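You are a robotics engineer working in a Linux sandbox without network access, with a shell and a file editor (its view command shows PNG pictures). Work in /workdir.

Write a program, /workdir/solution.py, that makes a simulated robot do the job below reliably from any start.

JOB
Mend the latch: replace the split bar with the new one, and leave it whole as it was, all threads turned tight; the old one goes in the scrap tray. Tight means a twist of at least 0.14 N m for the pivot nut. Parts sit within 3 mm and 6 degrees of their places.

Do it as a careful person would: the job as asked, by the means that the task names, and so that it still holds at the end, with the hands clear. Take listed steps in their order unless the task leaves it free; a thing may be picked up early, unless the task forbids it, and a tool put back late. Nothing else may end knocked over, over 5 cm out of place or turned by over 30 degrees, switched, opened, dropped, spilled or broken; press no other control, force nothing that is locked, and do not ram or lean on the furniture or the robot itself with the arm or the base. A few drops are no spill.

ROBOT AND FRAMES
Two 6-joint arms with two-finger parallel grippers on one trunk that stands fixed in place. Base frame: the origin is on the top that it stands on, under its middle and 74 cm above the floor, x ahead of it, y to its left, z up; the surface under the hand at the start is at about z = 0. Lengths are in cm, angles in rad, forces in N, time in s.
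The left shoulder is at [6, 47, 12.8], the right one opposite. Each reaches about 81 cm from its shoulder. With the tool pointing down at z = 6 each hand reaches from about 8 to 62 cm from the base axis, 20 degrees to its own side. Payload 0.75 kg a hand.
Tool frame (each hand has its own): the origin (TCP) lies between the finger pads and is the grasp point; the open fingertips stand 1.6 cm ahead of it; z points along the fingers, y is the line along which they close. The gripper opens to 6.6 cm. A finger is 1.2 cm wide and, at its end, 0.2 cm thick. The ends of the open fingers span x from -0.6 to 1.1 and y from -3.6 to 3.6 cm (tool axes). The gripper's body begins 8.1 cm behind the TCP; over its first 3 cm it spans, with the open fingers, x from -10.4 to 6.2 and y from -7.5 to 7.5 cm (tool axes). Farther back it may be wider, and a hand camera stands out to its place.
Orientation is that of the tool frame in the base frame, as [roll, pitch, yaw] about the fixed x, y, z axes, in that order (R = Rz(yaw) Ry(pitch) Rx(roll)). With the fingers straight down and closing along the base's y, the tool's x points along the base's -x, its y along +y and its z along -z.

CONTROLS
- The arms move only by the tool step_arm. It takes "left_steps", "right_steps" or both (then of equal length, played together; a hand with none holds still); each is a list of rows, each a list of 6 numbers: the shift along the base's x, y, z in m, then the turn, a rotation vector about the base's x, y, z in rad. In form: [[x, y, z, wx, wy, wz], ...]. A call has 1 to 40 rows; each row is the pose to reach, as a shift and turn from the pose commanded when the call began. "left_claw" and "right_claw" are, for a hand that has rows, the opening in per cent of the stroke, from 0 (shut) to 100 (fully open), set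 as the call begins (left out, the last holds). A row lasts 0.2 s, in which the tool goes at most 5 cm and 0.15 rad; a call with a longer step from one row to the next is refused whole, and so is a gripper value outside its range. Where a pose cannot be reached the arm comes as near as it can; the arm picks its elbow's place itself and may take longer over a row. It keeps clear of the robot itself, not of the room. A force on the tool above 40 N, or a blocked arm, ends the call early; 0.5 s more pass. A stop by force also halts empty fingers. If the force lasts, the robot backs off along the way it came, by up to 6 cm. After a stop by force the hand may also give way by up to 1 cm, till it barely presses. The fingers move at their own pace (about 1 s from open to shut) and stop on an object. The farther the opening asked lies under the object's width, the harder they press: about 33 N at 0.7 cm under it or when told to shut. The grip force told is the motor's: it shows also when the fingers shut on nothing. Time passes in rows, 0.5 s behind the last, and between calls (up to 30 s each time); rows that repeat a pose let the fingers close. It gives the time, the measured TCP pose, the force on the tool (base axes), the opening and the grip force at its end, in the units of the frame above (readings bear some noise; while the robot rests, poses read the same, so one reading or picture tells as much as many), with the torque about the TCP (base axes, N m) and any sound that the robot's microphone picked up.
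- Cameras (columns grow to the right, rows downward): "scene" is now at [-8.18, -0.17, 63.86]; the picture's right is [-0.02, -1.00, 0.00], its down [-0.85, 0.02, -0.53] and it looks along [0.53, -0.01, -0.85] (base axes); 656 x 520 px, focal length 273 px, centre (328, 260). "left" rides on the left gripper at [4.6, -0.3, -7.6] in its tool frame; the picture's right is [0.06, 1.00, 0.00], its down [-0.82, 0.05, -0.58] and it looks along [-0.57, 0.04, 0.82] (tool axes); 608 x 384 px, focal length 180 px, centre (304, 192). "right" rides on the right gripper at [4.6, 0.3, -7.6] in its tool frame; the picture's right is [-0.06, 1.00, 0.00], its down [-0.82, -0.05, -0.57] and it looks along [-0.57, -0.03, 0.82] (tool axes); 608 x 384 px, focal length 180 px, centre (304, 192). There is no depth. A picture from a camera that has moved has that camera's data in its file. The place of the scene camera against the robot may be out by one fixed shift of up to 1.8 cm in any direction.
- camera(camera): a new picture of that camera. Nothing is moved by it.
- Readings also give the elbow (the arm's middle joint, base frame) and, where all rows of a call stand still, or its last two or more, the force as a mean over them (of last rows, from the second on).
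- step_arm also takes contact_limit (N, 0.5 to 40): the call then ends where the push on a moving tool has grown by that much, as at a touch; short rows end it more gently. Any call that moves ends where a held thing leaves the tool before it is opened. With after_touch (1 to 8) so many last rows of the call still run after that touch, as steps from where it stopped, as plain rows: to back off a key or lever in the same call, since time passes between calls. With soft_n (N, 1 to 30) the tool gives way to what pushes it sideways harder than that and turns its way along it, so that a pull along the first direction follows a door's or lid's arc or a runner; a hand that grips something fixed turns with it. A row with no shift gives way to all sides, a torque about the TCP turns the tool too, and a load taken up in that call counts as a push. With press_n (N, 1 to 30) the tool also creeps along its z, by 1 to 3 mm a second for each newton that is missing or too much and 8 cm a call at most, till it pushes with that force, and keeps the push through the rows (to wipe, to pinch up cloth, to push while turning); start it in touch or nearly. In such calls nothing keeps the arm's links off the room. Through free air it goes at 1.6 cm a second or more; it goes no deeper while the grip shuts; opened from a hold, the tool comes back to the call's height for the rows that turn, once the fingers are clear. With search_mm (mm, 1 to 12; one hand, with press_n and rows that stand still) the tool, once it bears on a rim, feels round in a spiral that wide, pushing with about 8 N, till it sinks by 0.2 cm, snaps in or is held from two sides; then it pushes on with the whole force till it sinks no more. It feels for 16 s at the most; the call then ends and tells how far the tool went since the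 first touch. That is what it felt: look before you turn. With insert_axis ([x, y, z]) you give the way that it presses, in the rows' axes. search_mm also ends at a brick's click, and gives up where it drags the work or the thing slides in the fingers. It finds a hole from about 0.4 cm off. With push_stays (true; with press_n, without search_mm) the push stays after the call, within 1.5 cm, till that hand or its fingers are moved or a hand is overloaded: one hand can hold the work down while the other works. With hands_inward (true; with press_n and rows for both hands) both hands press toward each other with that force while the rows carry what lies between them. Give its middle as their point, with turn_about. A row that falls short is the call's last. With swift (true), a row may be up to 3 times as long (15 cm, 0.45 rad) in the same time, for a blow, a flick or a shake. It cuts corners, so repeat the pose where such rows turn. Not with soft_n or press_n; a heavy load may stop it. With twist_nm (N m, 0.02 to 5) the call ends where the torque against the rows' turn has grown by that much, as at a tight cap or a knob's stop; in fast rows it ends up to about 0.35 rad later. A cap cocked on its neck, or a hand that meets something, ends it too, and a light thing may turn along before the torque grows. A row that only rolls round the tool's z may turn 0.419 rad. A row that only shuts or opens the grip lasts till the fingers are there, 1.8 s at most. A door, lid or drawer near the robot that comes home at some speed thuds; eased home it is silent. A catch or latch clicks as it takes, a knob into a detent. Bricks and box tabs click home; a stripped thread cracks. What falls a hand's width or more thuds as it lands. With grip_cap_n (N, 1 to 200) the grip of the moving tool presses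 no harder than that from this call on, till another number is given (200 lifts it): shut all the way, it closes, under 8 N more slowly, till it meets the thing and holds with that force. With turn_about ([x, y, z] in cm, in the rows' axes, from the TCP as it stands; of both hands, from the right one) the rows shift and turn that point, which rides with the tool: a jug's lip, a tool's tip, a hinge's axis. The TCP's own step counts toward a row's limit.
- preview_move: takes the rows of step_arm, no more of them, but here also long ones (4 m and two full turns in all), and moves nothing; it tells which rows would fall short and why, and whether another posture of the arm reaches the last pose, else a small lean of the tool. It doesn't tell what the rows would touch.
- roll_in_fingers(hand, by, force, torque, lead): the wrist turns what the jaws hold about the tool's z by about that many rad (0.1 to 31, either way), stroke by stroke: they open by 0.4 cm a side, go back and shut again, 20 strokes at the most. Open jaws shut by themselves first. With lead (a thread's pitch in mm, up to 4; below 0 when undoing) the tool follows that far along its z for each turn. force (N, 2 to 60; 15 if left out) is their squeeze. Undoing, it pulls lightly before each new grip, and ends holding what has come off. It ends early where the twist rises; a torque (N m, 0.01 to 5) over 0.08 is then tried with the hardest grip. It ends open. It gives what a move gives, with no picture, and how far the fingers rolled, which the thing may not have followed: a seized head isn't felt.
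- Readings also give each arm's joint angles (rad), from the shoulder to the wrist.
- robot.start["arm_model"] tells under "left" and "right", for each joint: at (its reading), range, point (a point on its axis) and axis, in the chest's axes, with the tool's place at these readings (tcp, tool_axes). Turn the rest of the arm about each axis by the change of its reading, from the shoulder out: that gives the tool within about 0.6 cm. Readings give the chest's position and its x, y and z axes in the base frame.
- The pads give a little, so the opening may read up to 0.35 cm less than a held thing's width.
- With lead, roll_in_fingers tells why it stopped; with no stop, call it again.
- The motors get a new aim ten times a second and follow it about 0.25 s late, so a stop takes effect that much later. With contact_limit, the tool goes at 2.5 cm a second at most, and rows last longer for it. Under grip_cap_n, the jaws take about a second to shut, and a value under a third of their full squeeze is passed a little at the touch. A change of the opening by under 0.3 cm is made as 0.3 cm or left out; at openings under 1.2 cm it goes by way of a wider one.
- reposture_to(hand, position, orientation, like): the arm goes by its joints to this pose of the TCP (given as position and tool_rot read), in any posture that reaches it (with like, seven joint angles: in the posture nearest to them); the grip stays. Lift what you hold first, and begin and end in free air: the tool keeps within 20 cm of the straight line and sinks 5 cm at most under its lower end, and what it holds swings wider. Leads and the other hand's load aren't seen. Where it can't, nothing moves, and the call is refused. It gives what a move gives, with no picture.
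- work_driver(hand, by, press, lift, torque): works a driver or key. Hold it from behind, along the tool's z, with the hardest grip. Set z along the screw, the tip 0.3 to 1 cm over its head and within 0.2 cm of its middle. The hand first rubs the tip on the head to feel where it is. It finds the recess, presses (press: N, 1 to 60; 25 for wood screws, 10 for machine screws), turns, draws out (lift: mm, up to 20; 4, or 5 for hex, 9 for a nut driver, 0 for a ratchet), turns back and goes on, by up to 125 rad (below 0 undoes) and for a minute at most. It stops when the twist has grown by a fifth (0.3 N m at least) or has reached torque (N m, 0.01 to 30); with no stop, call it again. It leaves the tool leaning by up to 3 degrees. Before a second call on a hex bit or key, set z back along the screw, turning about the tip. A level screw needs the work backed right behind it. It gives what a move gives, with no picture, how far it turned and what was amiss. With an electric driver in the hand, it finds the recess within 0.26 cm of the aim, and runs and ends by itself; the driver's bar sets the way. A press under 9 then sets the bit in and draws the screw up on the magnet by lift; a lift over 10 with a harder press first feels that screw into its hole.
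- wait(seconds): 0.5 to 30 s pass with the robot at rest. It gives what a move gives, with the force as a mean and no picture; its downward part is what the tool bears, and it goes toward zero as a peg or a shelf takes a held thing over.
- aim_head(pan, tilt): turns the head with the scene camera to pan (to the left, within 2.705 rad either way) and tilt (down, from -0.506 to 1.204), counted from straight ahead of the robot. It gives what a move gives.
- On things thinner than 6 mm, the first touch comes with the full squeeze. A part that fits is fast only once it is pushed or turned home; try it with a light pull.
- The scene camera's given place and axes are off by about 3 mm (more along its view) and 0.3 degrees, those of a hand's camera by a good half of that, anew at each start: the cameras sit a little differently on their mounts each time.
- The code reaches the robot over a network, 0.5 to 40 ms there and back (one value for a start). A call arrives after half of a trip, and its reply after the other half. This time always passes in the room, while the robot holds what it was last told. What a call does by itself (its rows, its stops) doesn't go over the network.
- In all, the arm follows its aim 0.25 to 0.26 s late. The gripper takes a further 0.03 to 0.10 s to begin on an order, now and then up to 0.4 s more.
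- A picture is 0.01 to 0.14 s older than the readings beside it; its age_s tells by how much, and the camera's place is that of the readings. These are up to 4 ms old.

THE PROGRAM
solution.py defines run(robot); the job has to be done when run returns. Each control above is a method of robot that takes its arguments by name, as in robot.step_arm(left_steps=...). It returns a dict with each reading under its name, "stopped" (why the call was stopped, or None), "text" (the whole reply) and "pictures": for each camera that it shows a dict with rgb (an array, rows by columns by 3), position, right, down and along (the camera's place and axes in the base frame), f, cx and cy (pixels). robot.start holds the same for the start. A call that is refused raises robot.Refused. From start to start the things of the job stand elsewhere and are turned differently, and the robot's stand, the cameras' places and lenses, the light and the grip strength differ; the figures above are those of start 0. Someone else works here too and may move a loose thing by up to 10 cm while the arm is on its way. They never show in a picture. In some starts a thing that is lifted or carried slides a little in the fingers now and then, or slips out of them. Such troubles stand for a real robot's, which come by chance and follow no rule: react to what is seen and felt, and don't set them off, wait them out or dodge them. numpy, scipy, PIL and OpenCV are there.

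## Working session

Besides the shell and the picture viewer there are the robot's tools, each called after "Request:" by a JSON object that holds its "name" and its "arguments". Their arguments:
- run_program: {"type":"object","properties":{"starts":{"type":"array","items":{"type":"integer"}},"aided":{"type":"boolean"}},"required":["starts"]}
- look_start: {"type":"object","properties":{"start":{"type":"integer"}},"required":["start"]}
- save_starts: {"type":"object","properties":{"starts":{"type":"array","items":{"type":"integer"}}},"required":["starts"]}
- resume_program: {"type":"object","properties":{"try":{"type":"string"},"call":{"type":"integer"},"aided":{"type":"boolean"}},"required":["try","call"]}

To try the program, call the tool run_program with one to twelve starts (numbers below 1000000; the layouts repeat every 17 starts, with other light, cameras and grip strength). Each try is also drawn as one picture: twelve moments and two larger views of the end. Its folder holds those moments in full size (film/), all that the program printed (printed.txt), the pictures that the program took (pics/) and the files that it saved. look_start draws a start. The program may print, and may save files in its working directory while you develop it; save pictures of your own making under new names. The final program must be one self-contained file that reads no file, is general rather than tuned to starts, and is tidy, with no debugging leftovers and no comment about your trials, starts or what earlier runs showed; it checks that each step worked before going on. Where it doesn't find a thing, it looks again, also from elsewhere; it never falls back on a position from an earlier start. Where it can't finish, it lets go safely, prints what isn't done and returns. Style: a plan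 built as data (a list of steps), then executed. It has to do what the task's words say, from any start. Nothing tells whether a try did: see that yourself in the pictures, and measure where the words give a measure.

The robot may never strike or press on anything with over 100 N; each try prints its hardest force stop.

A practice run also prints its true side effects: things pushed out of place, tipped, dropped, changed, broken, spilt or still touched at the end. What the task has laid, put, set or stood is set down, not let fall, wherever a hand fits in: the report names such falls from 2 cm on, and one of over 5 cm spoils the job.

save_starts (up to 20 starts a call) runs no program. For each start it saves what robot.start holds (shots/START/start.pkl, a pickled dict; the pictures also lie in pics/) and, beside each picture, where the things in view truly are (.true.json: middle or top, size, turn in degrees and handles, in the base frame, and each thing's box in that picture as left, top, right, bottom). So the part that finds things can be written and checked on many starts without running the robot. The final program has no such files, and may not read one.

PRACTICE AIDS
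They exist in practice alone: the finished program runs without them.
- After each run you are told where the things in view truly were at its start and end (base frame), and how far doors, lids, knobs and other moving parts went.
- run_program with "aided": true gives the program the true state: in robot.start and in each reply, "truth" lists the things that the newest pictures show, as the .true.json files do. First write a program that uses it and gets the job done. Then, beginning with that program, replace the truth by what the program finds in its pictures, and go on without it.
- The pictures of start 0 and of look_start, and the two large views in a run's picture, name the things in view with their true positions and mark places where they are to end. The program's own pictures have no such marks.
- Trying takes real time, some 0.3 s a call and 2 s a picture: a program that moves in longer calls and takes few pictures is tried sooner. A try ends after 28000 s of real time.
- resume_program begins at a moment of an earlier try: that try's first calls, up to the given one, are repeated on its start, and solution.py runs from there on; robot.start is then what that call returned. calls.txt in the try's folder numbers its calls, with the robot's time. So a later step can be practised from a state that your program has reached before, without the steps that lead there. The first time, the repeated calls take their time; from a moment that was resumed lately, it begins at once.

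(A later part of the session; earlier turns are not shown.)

Request:
{"name": "run_program", "arguments": {"starts": [6,8,9,12,13,14,15,16,18,20,24,28], "aided": true}}

```text
start 6: the program ran to its end; ended at 612 s after 335 calls; force stops 0; side effects: none; picture: runs/028_start6/film.png
truly, at the start (base frame, cm): new bar middle [12.5, -20.9, 2.0], turned -33.0 degrees; latch staple middle [38.3, -18.0, 3.6], turned -90.0 degrees; latch keeper middle [34.9, -26.6, 3.6], turned -90.0 degrees; pivot nut middle [37.7, -2.0, 4.9], turned -90.0 degrees; split bar middle [37.7, -14.0, 4.2], turned -90.0 degrees; latch scrap top [36.7, -42.0, 0.4], turned -90.0 degrees; scrap tray middle [36.7, -42.0, 1.5], turned -90.0 degrees; drum clamp plate middle [24.4, 54.8, 2.2], turned -90.0 degrees; setting plate middle [24.4, 60.0, 2.1], turned -90.0 degrees; shoe spring middle [26.3, 32.9, 1.4], turned -90.0 degrees; shoe spring middle [22.5, 32.9, 1.4], turned -90.0 degrees; front shoe middle [24.4, 27.1, 2.5], turned -90.0 degrees
truly, at the end (base frame, cm): new bar middle [37.7, -14.1, 4.2], turned -90.0 degrees; latch staple middle [38.3, -18.0, 3.6], turned -90.0 degrees; latch keeper middle [34.9, -26.6, 3.6], turned -90.0 degrees; pivot nut middle [37.7, -2.0, 4.9], turned -30.0 degrees; split bar middle [36.9, -41.7, 2.4], turned 0.0 degrees; latch scrap top [36.7, -42.0, 0.4], turned -90.0 degrees; front shoe middle [24.4, 27.1, 2.5], turned -90.0 degrees; shoe spring middle [22.5, 32.9, 1.4], turned -90.0 degrees; shoe spring middle [26.3, 32.9, 1.4], turned -90.0 degrees; scrap tray middle [36.7, -42.0, 1.5], turned -90.0 degrees; drum clamp plate middle [24.4, 54.8, 2.2], turned -90.0 degrees; setting plate middle [24.4, 60.0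, 2.1], turned -90.0 degrees
ALL DONE ['', 'heard: snap']

start 8: the program ran to its end; ended at 617 s after 334 calls; force stops 0; side effects: none; picture: runs/028_start8/film.png
truly, at the start (base frame, cm): new bar middle [19.8, -2.2, 2.0], turned -67.0 degrees; latch staple middle [38.3, -13.0, 3.6], turned -90.0 degrees; latch keeper middle [34.9, -21.6, 3.6], turned -90.0 degrees; pivot nut middle [37.7, 3.0, 4.9], turned -90.0 degrees; split bar middle [37.7, -9.0, 4.2], turned -90.0 degrees; latch scrap top [36.7, -37.0, 0.4], turned -90.0 degrees; shoe spring middle [26.3, 37.9, 1.4], turned -90.0 degrees; shoe spring middle [22.5, 37.9, 1.4], turned -90.0 degrees; front shoe middle [24.4, 32.1, 2.5], turned -90.0 degrees; scrap tray middle [36.7, -37.0, 1.5], turned -90.0 degrees
truly, at the end (base frame, cm): new bar middle [37.7, -8.9, 4.2], turned -90.0 degrees; latch staple middle [38.3, -13.0, 3.6], turned -90.0 degrees; latch keeper middle [34.9, -21.6, 3.6], turned -90.0 degrees; pivot nut middle [37.7, 3.0, 4.9], turned 124.0 degrees; split bar middle [37.0, -37.2, 2.4], turned 179.0 degrees; latch scrap top [36.7, -37.0, 0.4], turned -90.0 degrees; front shoe middle [24.4, 32.1, 2.5], turned -90.0 degrees; shoe spring middle [26.3, 37.9, 1.4], turned -90.0 degrees; shoe spring middle [22.5, 37.9, 1.4], turned -90.0 degrees; scrap tray middle [36.7, -37.0, 1.5], turned -90.0 degrees; drum clamp plate middle [24.4, 59.8, 2.2], turned -90.0 degrees; setting plate middle [24.4, 65.0, 2.1], turned -90.0 degrees
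#114 Mishap: the fingers met something on their way to the old bar
#138 Mishap: the old bar is not where it was
ALL DONE ['', 'heard: snap']

start 9: the program ran to its end; ended at 639 s after 356 calls; force stops 0; side effects: none; picture: runs/028_start9/film.png
truly, at the start (base frame, cm): new bar middle [22.4, -12.0, 2.0], turned -2.0 degrees; latch staple middle [38.3, 2.0, 3.6], turned -90.0 degrees; latch keeper middle [35.0, -6.6, 3.6], turned -90.0 degrees; pivot nut middle [37.7, 18.0, 4.9], turned -90.0 degrees; split bar middle [37.7, 6.0, 4.2], turned -90.0 degrees; latch scrap top [36.7, -22.0, 0.4], turned -90.0 degrees; scrap tray middle [36.7, -22.0, 1.5], turned -90.0 degrees; latch leaflet middle [59.1, 13.0, 13.3], turned -92.0 degrees; front shoe middle [24.4, 47.1, 2.5], turned -90.0 degrees
truly, at the end (base frame, cm): new bar middle [37.7, 6.0, 4.2], turned -90.0 degrees; latch staple middle [38.3, 2.0, 3.6], turned -90.0 degrees; latch keeper middle [35.0, -6.6, 3.6], turned -90.0 degrees; pivot nut middle [37.7, 18.0, 4.9], turned 140.0 degrees; split bar middle [36.6, -21.7, 2.4], turned -180.0 degrees; latch scrap top [36.7, -22.0, 0.4], turned -90.0 degrees; front shoe middle [24.4, 47.1, 2.5], turned -90.0 degrees; shoe spring middle [26.3, 52.9, 1.4], turned -90.0 degrees; shoe spring middle [22.5, 52.9, 1.4], turned -90.0 degrees; scrap tray middle [36.7, -22.0, 1.5], turned -90.0 degrees; latch leaflet middle [59.1, 13.0, 13.3], turned -92.0 degrees
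#205 !! staple went [32.1  5.   3.6] -> [33.8  7.5  3.6] tilt 0
#205 Mishap: the staple is not where it was
ALL DONE ['heard: snap', '']

start 12: the program ran to its end; ended at 744 s after 430 calls; force stops 0; side effects: none; picture: runs/028_start12/film.png
truly, at the start (base frame, cm): new bar middle [15.4, 3.5, 2.0], turned -57.0 degrees; latch staple middle [38.3, -8.0, 3.6], turned -90.0 degrees; latch keeper middle [34.9, -16.6, 3.6], turned -90.0 degrees; pivot nut middle [37.7, 8.0, 4.9], turned -90.0 degrees; split bar middle [37.7, -4.0, 4.2], turned -90.0 degrees; latch scrap top [36.7, -32.0, 0.4], turned -90.0 degrees; scrap tray middle [36.7, -32.0, 1.5], turned -90.0 degrees; latch leaflet middle [56.9, 0.9, 13.3], turned -88.0 degrees; front shoe middle [24.4, 37.1, 2.5], turned -90.0 degrees; shoe spring middle [26.3, 42.9, 1.4], turned -90.0 degrees; shoe spring middle [22.5, 42.9, 1.4], turned -90.0 degrees
truly, at the end (base frame, cm): new bar middle [37.7, -4.1, 4.2], turned -90.0 degrees; latch staple middle [38.3, -8.0, 3.6], turned -90.0 degrees; latch keeper middle [34.9, -16.6, 3.6], turned -90.0 degrees; pivot nut middle [37.7, 8.0, 4.9], turned -179.0 degrees; split bar middle [36.5, -32.3, 2.4], turned -1.0 degrees; latch scrap top [36.7, -32.0, 0.4], turned -90.0 degrees; front shoe middle [24.4, 37.1, 2.5], turned -90.0 degrees; shoe spring middle [26.3, 42.9, 1.4], turned -90.0 degrees; shoe spring middle [22.5, 42.9, 1.4], turned -90.0 degrees; scrap tray middle [36.7, -32.0, 1.5], turned -90.0 degrees; drum clamp plate middle [24.4, 64.8, 2.2], turned -90.0 degrees
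#233 Mishap: the staple does not go on
#266 Mishap: the staple does not go on
ALL DONE ['', 'heard: snap']

start 13: the program ran to its end; ended at 718 s after 449 calls; force stops 0; side effects: none; picture: runs/028_start13/film.png
truly, at the start (base frame, cm): new bar middle [18.4, 14.3, 2.0], turned 51.0 degrees; latch staple middle [38.3, 2.0, 3.6], turned -90.0 degrees; latch keeper middle [34.9, -6.6, 3.6], turned -90.0 degrees; pivot nut middle [37.7, 18.0, 4.9], turned -90.0 degrees; split bar middle [37.7, 6.0, 4.2], turned -90.0 degrees; latch scrap top [36.7, -22.0, 0.4], turned -90.0 degrees; scrap tray middle [36.7, -22.0, 1.5], turned -90.0 degrees; latch leaflet middle [58.6, 8.1, 13.3], turned -82.0 degrees; front shoe middle [24.4, 47.1, 2.5], turned -90.0 degrees; shoe spring middle [26.3, 52.9, 1.4], turned -90.0 degrees; shoe spring middle [22.5, 52.9, 1.4], turned -90.0 degrees
truly, at the end (base frame, cm): new bar middle [37.7, 6.0, 4.2], turned -90.0 degrees; latch staple middle [38.3, 2.0, 3.6], turned -90.0 degrees; latch keeper middle [34.9, -6.6, 3.6], turned -90.0 degrees; pivot nut middle [37.7, 18.0, 4.9], turned 124.0 degrees; split bar middle [36.9, -22.2, 2.4], turned -180.0 degrees; latch scrap top [36.7, -22.0, 0.4], turned -90.0 degrees; front shoe middle [24.4, 47.1, 2.5], turned -90.0 degrees; shoe spring middle [22.5, 52.9, 1.4], turned -90.0 degrees; scrap tray middle [36.7, -22.0, 1.5], turned -90.0 degrees; drum clamp plate middle [24.4, 74.8, 2.2], turned -90.0 degrees
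#165 Mishap: the new bar slipped out of the left hand
#223 Mishap: the new bar does not go on
#226 Mishap: the new bar is caught
#269 Mishap: the new bar does not go on
ALL DONE ['heard: snap', '']

start 14: the program ran to its end; ended at 646 s after 355 calls; force stops 0; side effects: none; picture: runs/028_start14/film.png
truly, at the start (base frame, cm): new bar middle [20.4, 3.8, 2.0], turned 69.0 degrees; latch staple middle [38.3, 2.0, 3.6], turned -90.0 degrees; latch keeper middle [35.0, -6.6, 3.6], turned -90.0 degrees; pivot nut middle [37.7, 18.0, 4.9], turned -90.0 degrees; split bar middle [37.7, 6.0, 4.2], turned -90.0 degrees; latch scrap top [36.7, -22.0, 0.4], turned -90.0 degrees; scrap tray middle [36.7, -22.0, 1.5], turned -90.0 degrees; latch leaflet middle [59.1, 6.7, 13.3], turned -94.0 degrees; front shoe middle [24.4, 47.1, 2.5], turned -90.0 degrees
truly, at the end (base frame, cm): new bar middle [37.7, 6.0, 4.2], turned -90.0 degrees; latch staple middle [38.3, 2.0, 3.6], turned -90.0 degrees; latch keeper middle [35.0, -6.6, 3.6], turned -90.0 degrees; pivot nut middle [37.7, 18.0, 4.9], turned 100.0 degrees; split bar middle [36.0, -21.8, 2.4], turned -179.0 degrees; latch scrap top [36.7, -22.0, 0.4], turned -90.0 degrees; front shoe middle [24.4, 47.1, 2.5], turned -90.0 degrees; scrap tray middle [36.7, -22.0, 1.5], turned -90.0 degrees
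#96 Mishap: the fingers met something on their way to the staple
ALL DONE ['heard: snap', '']

start 15: the program ran to its end; ended at 621 s after 347 calls; force stops 0; side effects: none; picture: runs/028_start15/film.png
truly, at the start (base frame, cm): new bar middle [18.9, 12.7, 2.0], turned -54.0 degrees; latch staple middle [38.3, 2.0, 3.6], turned -90.0 degrees; latch keeper middle [34.9, -6.6, 3.6], turned -90.0 degrees; pivot nut middle [37.7, 18.0, 4.9], turned -90.0 degrees; split bar middle [37.7, 6.0, 4.2], turned -90.0 degrees; latch scrap top [36.7, -22.0, 0.4], turned -90.0 degrees; scrap tray middle [36.7, -22.0, 1.5], turned -90.0 degrees; latch leaflet middle [57.0, 14.6, 13.3], turned -89.0 degrees; front shoe middle [24.4, 47.1, 2.5], turned -90.0 degrees; shoe spring middle [26.3, 52.9, 1.4], turned -90.0 degrees; shoe spring middle [22.5, 52.9, 1.4], turned -90.0 degrees
truly, at the end (base frame, cm): new bar middle [37.7, 6.0, 4.2], turned -90.0 degrees; latch staple middle [38.3, 2.0, 3.6], turned -90.0 degrees; latch keeper middle [34.9, -6.6, 3.6], turned -90.0 degrees; pivot nut middle [37.7, 18.0, 4.9], turned -171.0 degrees; split bar middle [37.0, -22.1, 2.4], turned 179.0 degrees; latch scrap top [36.7, -22.0, 0.4], turned -90.0 degrees; front shoe middle [24.4, 47.1, 2.5], turned -90.0 degrees; shoe spring middle [22.5, 52.9, 1.4], turned -90.0 degrees; shoe spring middle [26.3, 52.9, 1.4], turned -90.0 degrees; scrap tray middle [36.7, -22.0, 1.5], turned -90.0 degrees; latch leaflet middle [57.0, 14.6, 13.3], turned -89.0 degrees
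#157 !! new bar went [18.9 12.7  2. ] -> [19.7 19.2  2. ] tilt 0
#157 Mishap: the new bar has moved
ALL DONE ['heard: snap', '']

start 16: the program ran to its end; ended at 656 s after 346 calls; force stops 0; side effects: none; picture: runs/028_start16/film.png
truly, at the start (base frame, cm): new bar middle [17.4, -6.2, 2.0], turned 128.0 degrees; latch staple middle [38.3, -18.0, 3.6], turned -90.0 degrees; latch keeper middle [34.9, -26.6, 3.6], turned -90.0 degrees; pivot nut middle [37.7, -2.0, 4.9], turned -90.0 degrees; split bar middle [37.7, -14.0, 4.2], turned -90.0 degrees; latch scrap top [36.7, -42.0, 0.4], turned -90.0 degrees; scrap tray middle [36.7, -42.0, 1.5], turned -90.0 degrees; shoe spring middle [26.3, 32.9, 1.4], turned -90.0 degrees; shoe spring middle [22.5, 32.9, 1.4], turned -90.0 degrees; front shoe middle [24.4, 27.1, 2.5], turned -90.0 degrees; latch leaflet middle [59.8, -11.0, 13.3], turned -98.0 degrees
truly, at the end (base frame, cm): new bar middle [37.7, -14.0, 4.2], turned -90.0 degrees; latch staple middle [38.3, -18.0, 3.6], turned -90.0 degrees; latch keeper middle [34.9, -26.6, 3.6], turned -90.0 degrees; pivot nut middle [37.7, -2.0, 4.9], turned -37.0 degrees; split bar middle [36.8, -41.5, 2.4], turned 1.0 degrees; latch scrap top [36.7, -42.0, 0.4], turned -90.0 degrees; front shoe middle [24.4, 27.1, 2.5], turned -90.0 degrees; shoe spring middle [22.5, 32.9, 1.4], turned -90.0 degrees; shoe spring middle [26.3, 32.9, 1.4], turned -90.0 degrees; drum clamp plate middle [24.4, 54.8, 2.2], turned -90.0 degrees; scrap tray middle [36.7, -42.0, 1.5], turned -90.0 degrees; setting plate middle [24.4, 60.0, 2.1], turned -90.0 degrees
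ALL DONE ['', 'heard: snap']

start 18: the program ran to its end; ended at 601 s after 336 calls; force stops 0; side effects: none; picture: runs/028_start18/film.png
truly, at the start (base frame, cm): new bar middle [14.8, 13.3, 2.0], turned 68.0 degrees; latch staple middle [38.3, 2.0, 3.6], turned -90.0 degrees; latch keeper middle [35.0, -6.6, 3.6], turned -90.0 degrees; pivot nut middle [37.7, 18.0, 4.9], turned -90.0 degrees; split bar middle [37.7, 6.0, 4.2], turned -90.0 degrees; latch scrap top [36.7, -22.0, 0.4], turned -90.0 degrees; scrap tray middle [36.7, -22.0, 1.5], turned -90.0 degrees; latch leaflet middle [58.7, 12.2, 13.3], turned -90.0 degrees; front shoe middle [24.4, 47.1, 2.5], turned -90.0 degrees; shoe spring middle [26.3, 52.9, 1.4], turned -90.0 degrees; shoe spring middle [22.5, 52.9, 1.4], turned -90.0 degrees
truly, at the end (base frame, cm): new bar middle [37.7, 6.0, 4.2], turned -90.0 degrees; latch staple middle [38.3, 2.0, 3.6], turned -90.0 degrees; latch keeper middle [35.0, -6.6, 3.6], turned -90.0 degrees; pivot nut middle [37.7, 18.0, 4.9], turned -174.0 degrees; split bar middle [36.7, -22.2, 2.4], turned 179.0 degrees; latch scrap top [36.7, -22.0, 0.4], turned -90.0 degrees; front shoe middle [24.4, 47.1, 2.5], turned -90.0 degrees; shoe spring middle [26.3, 52.9, 1.4], turned -90.0 degrees; shoe spring middle [22.5, 52.9, 1.4], turned -90.0 degrees; scrap tray middle [36.7, -22.0, 1.5], turned -90.0 degrees; latch leaflet middle [58.7, 12.2, 13.3], turned -90.0 degrees
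ALL DONE ['heard: snap', '']

start 20: the program ran to its end; ended at 798 s after 450 calls; force stops 0; side effects: none; picture: runs/028_start20/film.png
truly, at the start (base frame, cm): new bar middle [16.0, -16.4, 2.0], turned 48.0 degrees; latch staple middle [38.3, -18.0, 3.6], turned -90.0 degrees; latch keeper middle [34.9, -26.6, 3.6], turned -90.0 degrees; pivot nut middle [37.7, -2.0, 4.9], turned -90.0 degrees; split bar middle [37.7, -14.0, 4.2], turned -90.0 degrees; latch scrap top [36.7, -42.0, 0.4], turned -90.0 degrees; drum clamp plate middle [24.4, 54.8, 2.2], turned -90.0 degrees; setting plate middle [24.4, 60.0, 2.1], turned -90.0 degrees; shoe spring middle [26.3, 32.9, 1.4], turned -90.0 degrees; shoe spring middle [22.5, 32.9, 1.4], turned -90.0 degrees; front shoe middle [24.4, 27.1, 2.5], turned -90.0 degrees; scrap tray middle [36.7, -42.0, 1.5], turned -90.0 degrees
truly, at the end (base frame, cm): new bar middle [37.7, -14.0, 4.2], turned -90.0 degrees; latch staple middle [38.3, -18.0, 3.6], turned -90.0 degrees; latch keeper middle [34.9, -26.6, 3.6], turned -90.0 degrees; pivot nut middle [37.7, -2.0, 4.9], turned -126.0 degrees; split bar middle [36.8, -41.7, 2.4], turned 1.0 degrees; latch scrap top [36.7, -42.0, 0.4], turned -90.0 degrees; front shoe middle [24.4, 27.1, 2.5], turned -90.0 degrees; shoe spring middle [22.5, 32.9, 1.4], turned -90.0 degrees; shoe spring middle [26.3, 32.9, 1.4], turned -90.0 degrees; drum clamp plate middle [24.4, 54.8, 2.2], turned -90.0 degrees; scrap tray middle [36.7, -42.0, 1.5], turned -90.0 degrees; setting plate middle [24.4, 60.0, 2.1], turned -90.0 degrees
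#188 Mishap: the new bar could not be brought to its place
#246 Mishap: the new bar does not go on
ALL DONE ['', 'heard: snap']

start 24: the program ran to its end; ended at 723 s after 380 calls; force stops 0; side effects: none; picture: runs/028_start24/film.png
truly, at the start (base frame, cm): new bar middle [21.7, 11.1, 2.0], turned 92.0 degrees; latch staple middle [38.3, 2.0, 3.6], turned -90.0 degrees; latch keeper middle [35.0, -6.6, 3.6], turned -90.0 degrees; pivot nut middle [37.7, 18.0, 4.9], turned -90.0 degrees; split bar middle [37.7, 6.0, 4.2], turned -90.0 degrees; latch scrap top [36.7, -22.0, 0.4], turned -90.0 degrees; scrap tray middle [36.7, -22.0, 1.5], turned -90.0 degrees; latch leaflet middle [59.0, 11.1, 13.3], turned -89.0 degrees; front shoe middle [24.4, 47.1, 2.5], turned -90.0 degrees
truly, at the end (base frame, cm): new bar middle [38.2, 6.0, 4.2], turned -88.0 degrees; latch staple middle [28.1, 4.9, 1.2], turned -2.0 degrees; latch keeper middle [34.9, -6.6, 3.7], turned -90.0 degrees; pivot nut middle [33.3, 20.4, 3.5], turned 2.0 degrees; split bar middle [37.1, -21.7, 2.4], turned -179.0 degrees; latch scrap top [36.7, -22.0, 0.4], turned -90.0 degrees; latch leaflet middle [59.0, 11.1, 13.3], turned -89.0 degrees; scrap tray middle [36.7, -22.0, 1.5], turned -90.0 degrees; front shoe middle [24.4, 47.1, 2.5], turned -90.0 degrees
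#126 Mishap: the old bar has moved
#146 Mishap: the new bar has moved
#160 Mishap: the new bar slipped out of the left hand
#215 Mishap: the new bar does not go on
#220 !! staple went [32.3  5.1  3.6] -> [28.1  4.9  1.2] tilt 90
#274 Mishap: the staple has moved
#276 Mishap: the staple is not where it was
#302 Mishap: the staple is not where it was
#331 Mishap: the staple has moved
#340 Mishap: the fingers met something on their way to the staple
#349 Mishap: the fingers met something on their way to the staple
#353 Mishap: the staple is not where it was
#380 Mishap: the staple is not where it was
#380 Not done press the staple back on

start 28: the program ran to its end; ended at 588 s after 318 calls; force stops 0; side effects: none; picture: runs/028_start28/film.png
truly, at the start (base frame, cm): new bar middle [34.3, 25.3, 2.0], turned 1.0 degrees; latch staple middle [38.3, 2.0, 3.6], turned -90.0 degrees; latch keeper middle [35.0, -6.6, 3.6], turned -90.0 degrees; pivot nut middle [37.7, 18.0, 4.9], turned -90.0 degrees; split bar middle [37.7, 6.0, 4.2], turned -90.0 degrees; latch scrap top [35.2, -15.7, 0.4], turned 93.0 degrees; scrap tray middle [35.2, -15.7, 1.5], turned 93.0 degrees; latch leaflet middle [62.5, 7.0, 13.3], turned -87.0 degrees; front shoe middle [24.4, 47.1, 2.5], turned -90.0 degrees; shoe spring middle [26.3, 52.9, 1.4], turned -90.0 degrees; shoe spring middle [22.5, 52.9, 1.4], turned -90.0 degrees
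truly, at the end (base frame, cm): new bar middle [37.6, 6.1, 4.2], turned -90.0 degrees; latch staple middle [38.3, 2.0, 3.6], turned -90.0 degrees; latch keeper middle [35.0, -6.6, 3.6], turned -90.0 degrees; pivot nut middle [37.7, 18.0, 4.9], turned -170.0 degrees; split bar middle [35.2, -15.7, 2.4], turned -177.0 degrees; latch scrap top [35.2, -15.7, 0.4], turned 93.0 degrees; front shoe middle [24.4, 47.1, 2.5], turned -90.0 degrees; shoe spring middle [22.5, 52.9, 1.4], turned -90.0 degrees; shoe spring middle [26.3, 52.9, 1.4], turned -90.0 degrees; scrap tray middle [35.2, -15.7, 1.5], turned 93.0 degrees
ALL DONE ['heard: snap', '']
```

```bash
cd /workdir && ls && wc -l src/*.py && cat src/a_head.py src/b_models.py
```

```text
dev
pics
runs
shots
solution.py
src
start0
v
   76 src/a_head.py
  104 src/b_models.py
  272 src/c_vision.py
  219 src/d_arms.py
  267 src/e_bench.py
  132 src/f_routes.py
  247 src/g_skills.py
  217 src/h_plan.py
 1534 total
"""Mend the door latch: swap the split bar for the new one.

Lengths are in cm and angles in rad. A pose is a 4x4 matrix in the base frame.
The arms' readings are too coarse for the fits, so solid models of the parts
are laid over the pictures: the latch board tells where a hand truly is, and a
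part's outline tells how it lies on the bench or in the fingers.
"""
import cv2
import numpy as np
from scipy.spatial import ConvexHull
from scipy.spatial.transform import Rotation

DEG = np.pi / 180
UP = np.array([0.0, 0.0, 1.0])


# ---------------------------------------------------------------- poses

def pose(position=(0, 0, 0), rotation=None):
    result = np.eye(4)
    result[:3, 3] = position
    if rotation is not None:
        result[:3, :3] = rotation
    return result


def rotation(vector):
    return Rotation.from_rotvec(vector).as_matrix()


def rotvec(matrix):
    return Rotation.from_matrix(matrix[:3, :3]).as_rotvec()


def flat(x, y, z=0.0, yaw=0.0):
    """An upright pose."""
    return pose((x, y, z), rotation(UP * yaw))


def inverse(frame):
    return pose(-frame[:3, :3].T @ frame[:3, 3], frame[:3, :3].T)


def apply(frame, points):
    return np.asarray(points, float) @ frame[:3, :3].T + frame[:3, 3]


def shifted(frame, shift):
    return pose(shift) @ frame


def raised(frame, height):
    """The pose lifted to at least this height."""
    return shifted(frame, UP * max(0, height - frame[2, 3]))


def turned(frame, vector, about):
    """The pose turned by a rotation vector about a point."""
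    return pose(about, rotation(vector)) @ pose(-np.asarray(about, float)) @ frame


def heading(frame):
    return np.arctan2(frame[1, 0], frame[0, 0])


def tilt(frame):
    return np.arccos(np.clip(frame[2, 2], -1, 1))


def wrap(angle):
    return (angle + np.pi) % (2 * np.pi) - np.pi


def norm(vector):
    return float(np.linalg.norm(vector))


# ---------------------------------------------------------------- models

# Colours of level faces against the bench: log brightness, log red/green, log green/blue.
COLOURS = {
    "plank": (0.55, -0.06, -0.05),
    "walnut": (-0.2, 0.08, -0.05),
    "beech": (0.2, 0.12, 0.2),
    "dowel": (-0.15, 0.16, 0.25),
    "grey": (0.1, -0.11, -0.15),
    "steel": (0.3, -0.07, -0.08),
    "red": (-0.3, 0.62, -0.1),
    "finger": (-1.0, -0.09, -0.15),
}
SIDE_SHADE = np.array([-0.9, 0.04, 0.08])
CHANNEL_WEIGHT = np.array([1.0, 4.0, 4.0])


class Solid:
    """A convex piece of a thing, with points spread along its edges."""

    def __init__(self, corners, colour, spacing=0.25, traced=True):
        self.corners = np.asarray(corners, float)
        self.colour = np.array(COLOURS[colour])
        hull = ConvexHull(self.corners)
        self.planes, face = np.unique(hull.equations.round(5), axis=0, return_inverse=True)
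        self.centre = self.corners.mean(0)
        self.radius = np.linalg.norm(self.corners - self.centre, axis=1).max()
        rows = []
        for i, j in np.ndindex(hull.neighbors.shape if traced else (0, 0)):
            one, other = face[i], face[hull.neighbors[i, j]]
            if one < other:
                a, b = self.corners[np.delete(hull.simplices[i], j)]
                count = max(1, round(norm(b - a) / spacing))
                rows += [[*(a + (b - a) * (k + 0.5) / count), *((b - a) / count),
                          *self.planes[one, :3], *self.planes[other, :3]] for k in range(count)]
        self.edges = np.array(rows).reshape(-1, 4, 3)


def box(xs, ys, zs, colour, **options):
    return Solid([(x, y, z) for x in xs for y in ys for z in zs], colour, **options)


def lathe(x, y, profile, colour, sides=20, **options):
    """An upright round piece; the profile lists (height, radius)."""
    angles = np.arange(sides) * 2 * np.pi / sides
    return Solid([(x + r * np.cos(a), y + r * np.sin(a), z) for z, r in profile for a in angles],
                 colour, **options)


class Model:
    """The solids of a thing, and dark seams on it as pairs of end points."""

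    def __init__(self, solids, seams=()):
        self.solids = solids
        self.corners = np.vstack([solid.corners for solid in solids])
        rows = []
        for a, b in np.array(seams, float):
            count = round(norm(b - a) / 0.35)
            rows += [[a + (b - a) * (k + 0.5) / count, (b - a) / count] for k in range(count)]
        self.seams = np.array(rows).reshape(-1, 2, 3)


def bar_model(colour):
    return Model([box((-1.4, 1.4), (-25.5, 1.5), (0, 1.48), colour, spacing=0.35),
                  lathe(0, -10.4, [(1.48, 0.65), (2.2, 0.65)], colour, 12),
                  lathe(0, -10.4, [(2.2, 0.65), (3.3, 1.2), (4.0, 0.9)], colour)])


def tray_model():
    rim = [(x * 3.6 + 1.4 * np.cos(a), y * 13.6 + 1.4 * np.sin(a))
           for turn, (x, y) in enumerate(((1, 1), (-1, 1), (-1, -1), (1, -1)))
           for a in (turn + np.array([0, 0.5, 1])) * np.pi / 2]
    walls = [Solid([(x * scale, y * scale, z) for x, y in (rim[k - 1], rim[k]) for z in (0, 3)
                    for scale in (1, 0.99)], "red", spacing=0.6) for k in range(len(rim))]
    return Model(walls + [Solid([(x, y, z) for x, y in rim for z in (0, 0.4)], "red", traced=False)])


# The board's origin is under the stud and the bars' in their holes; the latch points along -y.
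MODELS = {
    "board": Model(
        [box((-7.47, 7.47), (-27, 5.5), (0, 2.2), "plank", spacing=0.35),
         box((-5.85, -1.42), (-25.8, -23.45), (2.2, 4.87), "walnut"),
         box((-5.85, 0.4), (-25.8, -23.45), (3.88, 4.87), "walnut"),
         lathe(-2.48, -16, [(2.2, 0.36), (3.35, 0.36)], "dowel", 12),
         lathe(3.72, -16, [(2.2, 0.36), (3.35, 0.36)], "dowel", 12),
         lathe(0, 0, [(2.2, 0.4), (4.7, 0.4)], "steel", 12, traced=False)],
        [((-7.3, y, 2.2), (7.3, y, 2.2)) for y in (-3.66, -12.86, -22.13)]),
    "tray": tray_model(),
    "old bar": bar_model("grey"),
    "new bar": bar_model("beech"),
    "staple": Model([box((-4.17, 4.17), (-1.18, 1.18), (1.7, 2.7), "walnut"),
                     box((-4.17, -2.0), (-1.18, 1.18), (0, 2.7), "walnut"),
                     box((2.1, 4.17), (-1.18, 1.18), (0, 2.7), "walnut")]),
    "nut": Model([lathe(0, 0, [(0, 1.88), (0.35, 1.88), (2.1, 1.62), (2.5, 1.34)], "walnut", 32)]),
}

FINGER_OUTLINE = [(0.7, 0, 1.8), (-0.7, 0, 1.8), (0.7, 0.3, 1.8), (-0.7, 0.3, 1.8),
                  (-3.1, 0.6, -5.2), (-3.1, 3.0, -5.2), (2.1, 2.5, -3.6), (1.5, 0.5, -3.6)]
KNUCKLE_OUTLINE = [(x, y, z) for y in (0.6, 3.4) for x, z in
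                   ((2.2, -3.4), (2.7, -4.5), (2.4, -5.8), (1.4, -7.5), (-2.6, -7.5), (-2.6, -5))]
FINGERS = {side: Model([Solid(np.array(outline) * (1, side, 1), "finger", traced=False)
                        for outline in (FINGER_OUTLINE, KNUCKLE_OUTLINE)]) for side in (-1, 1)}
```

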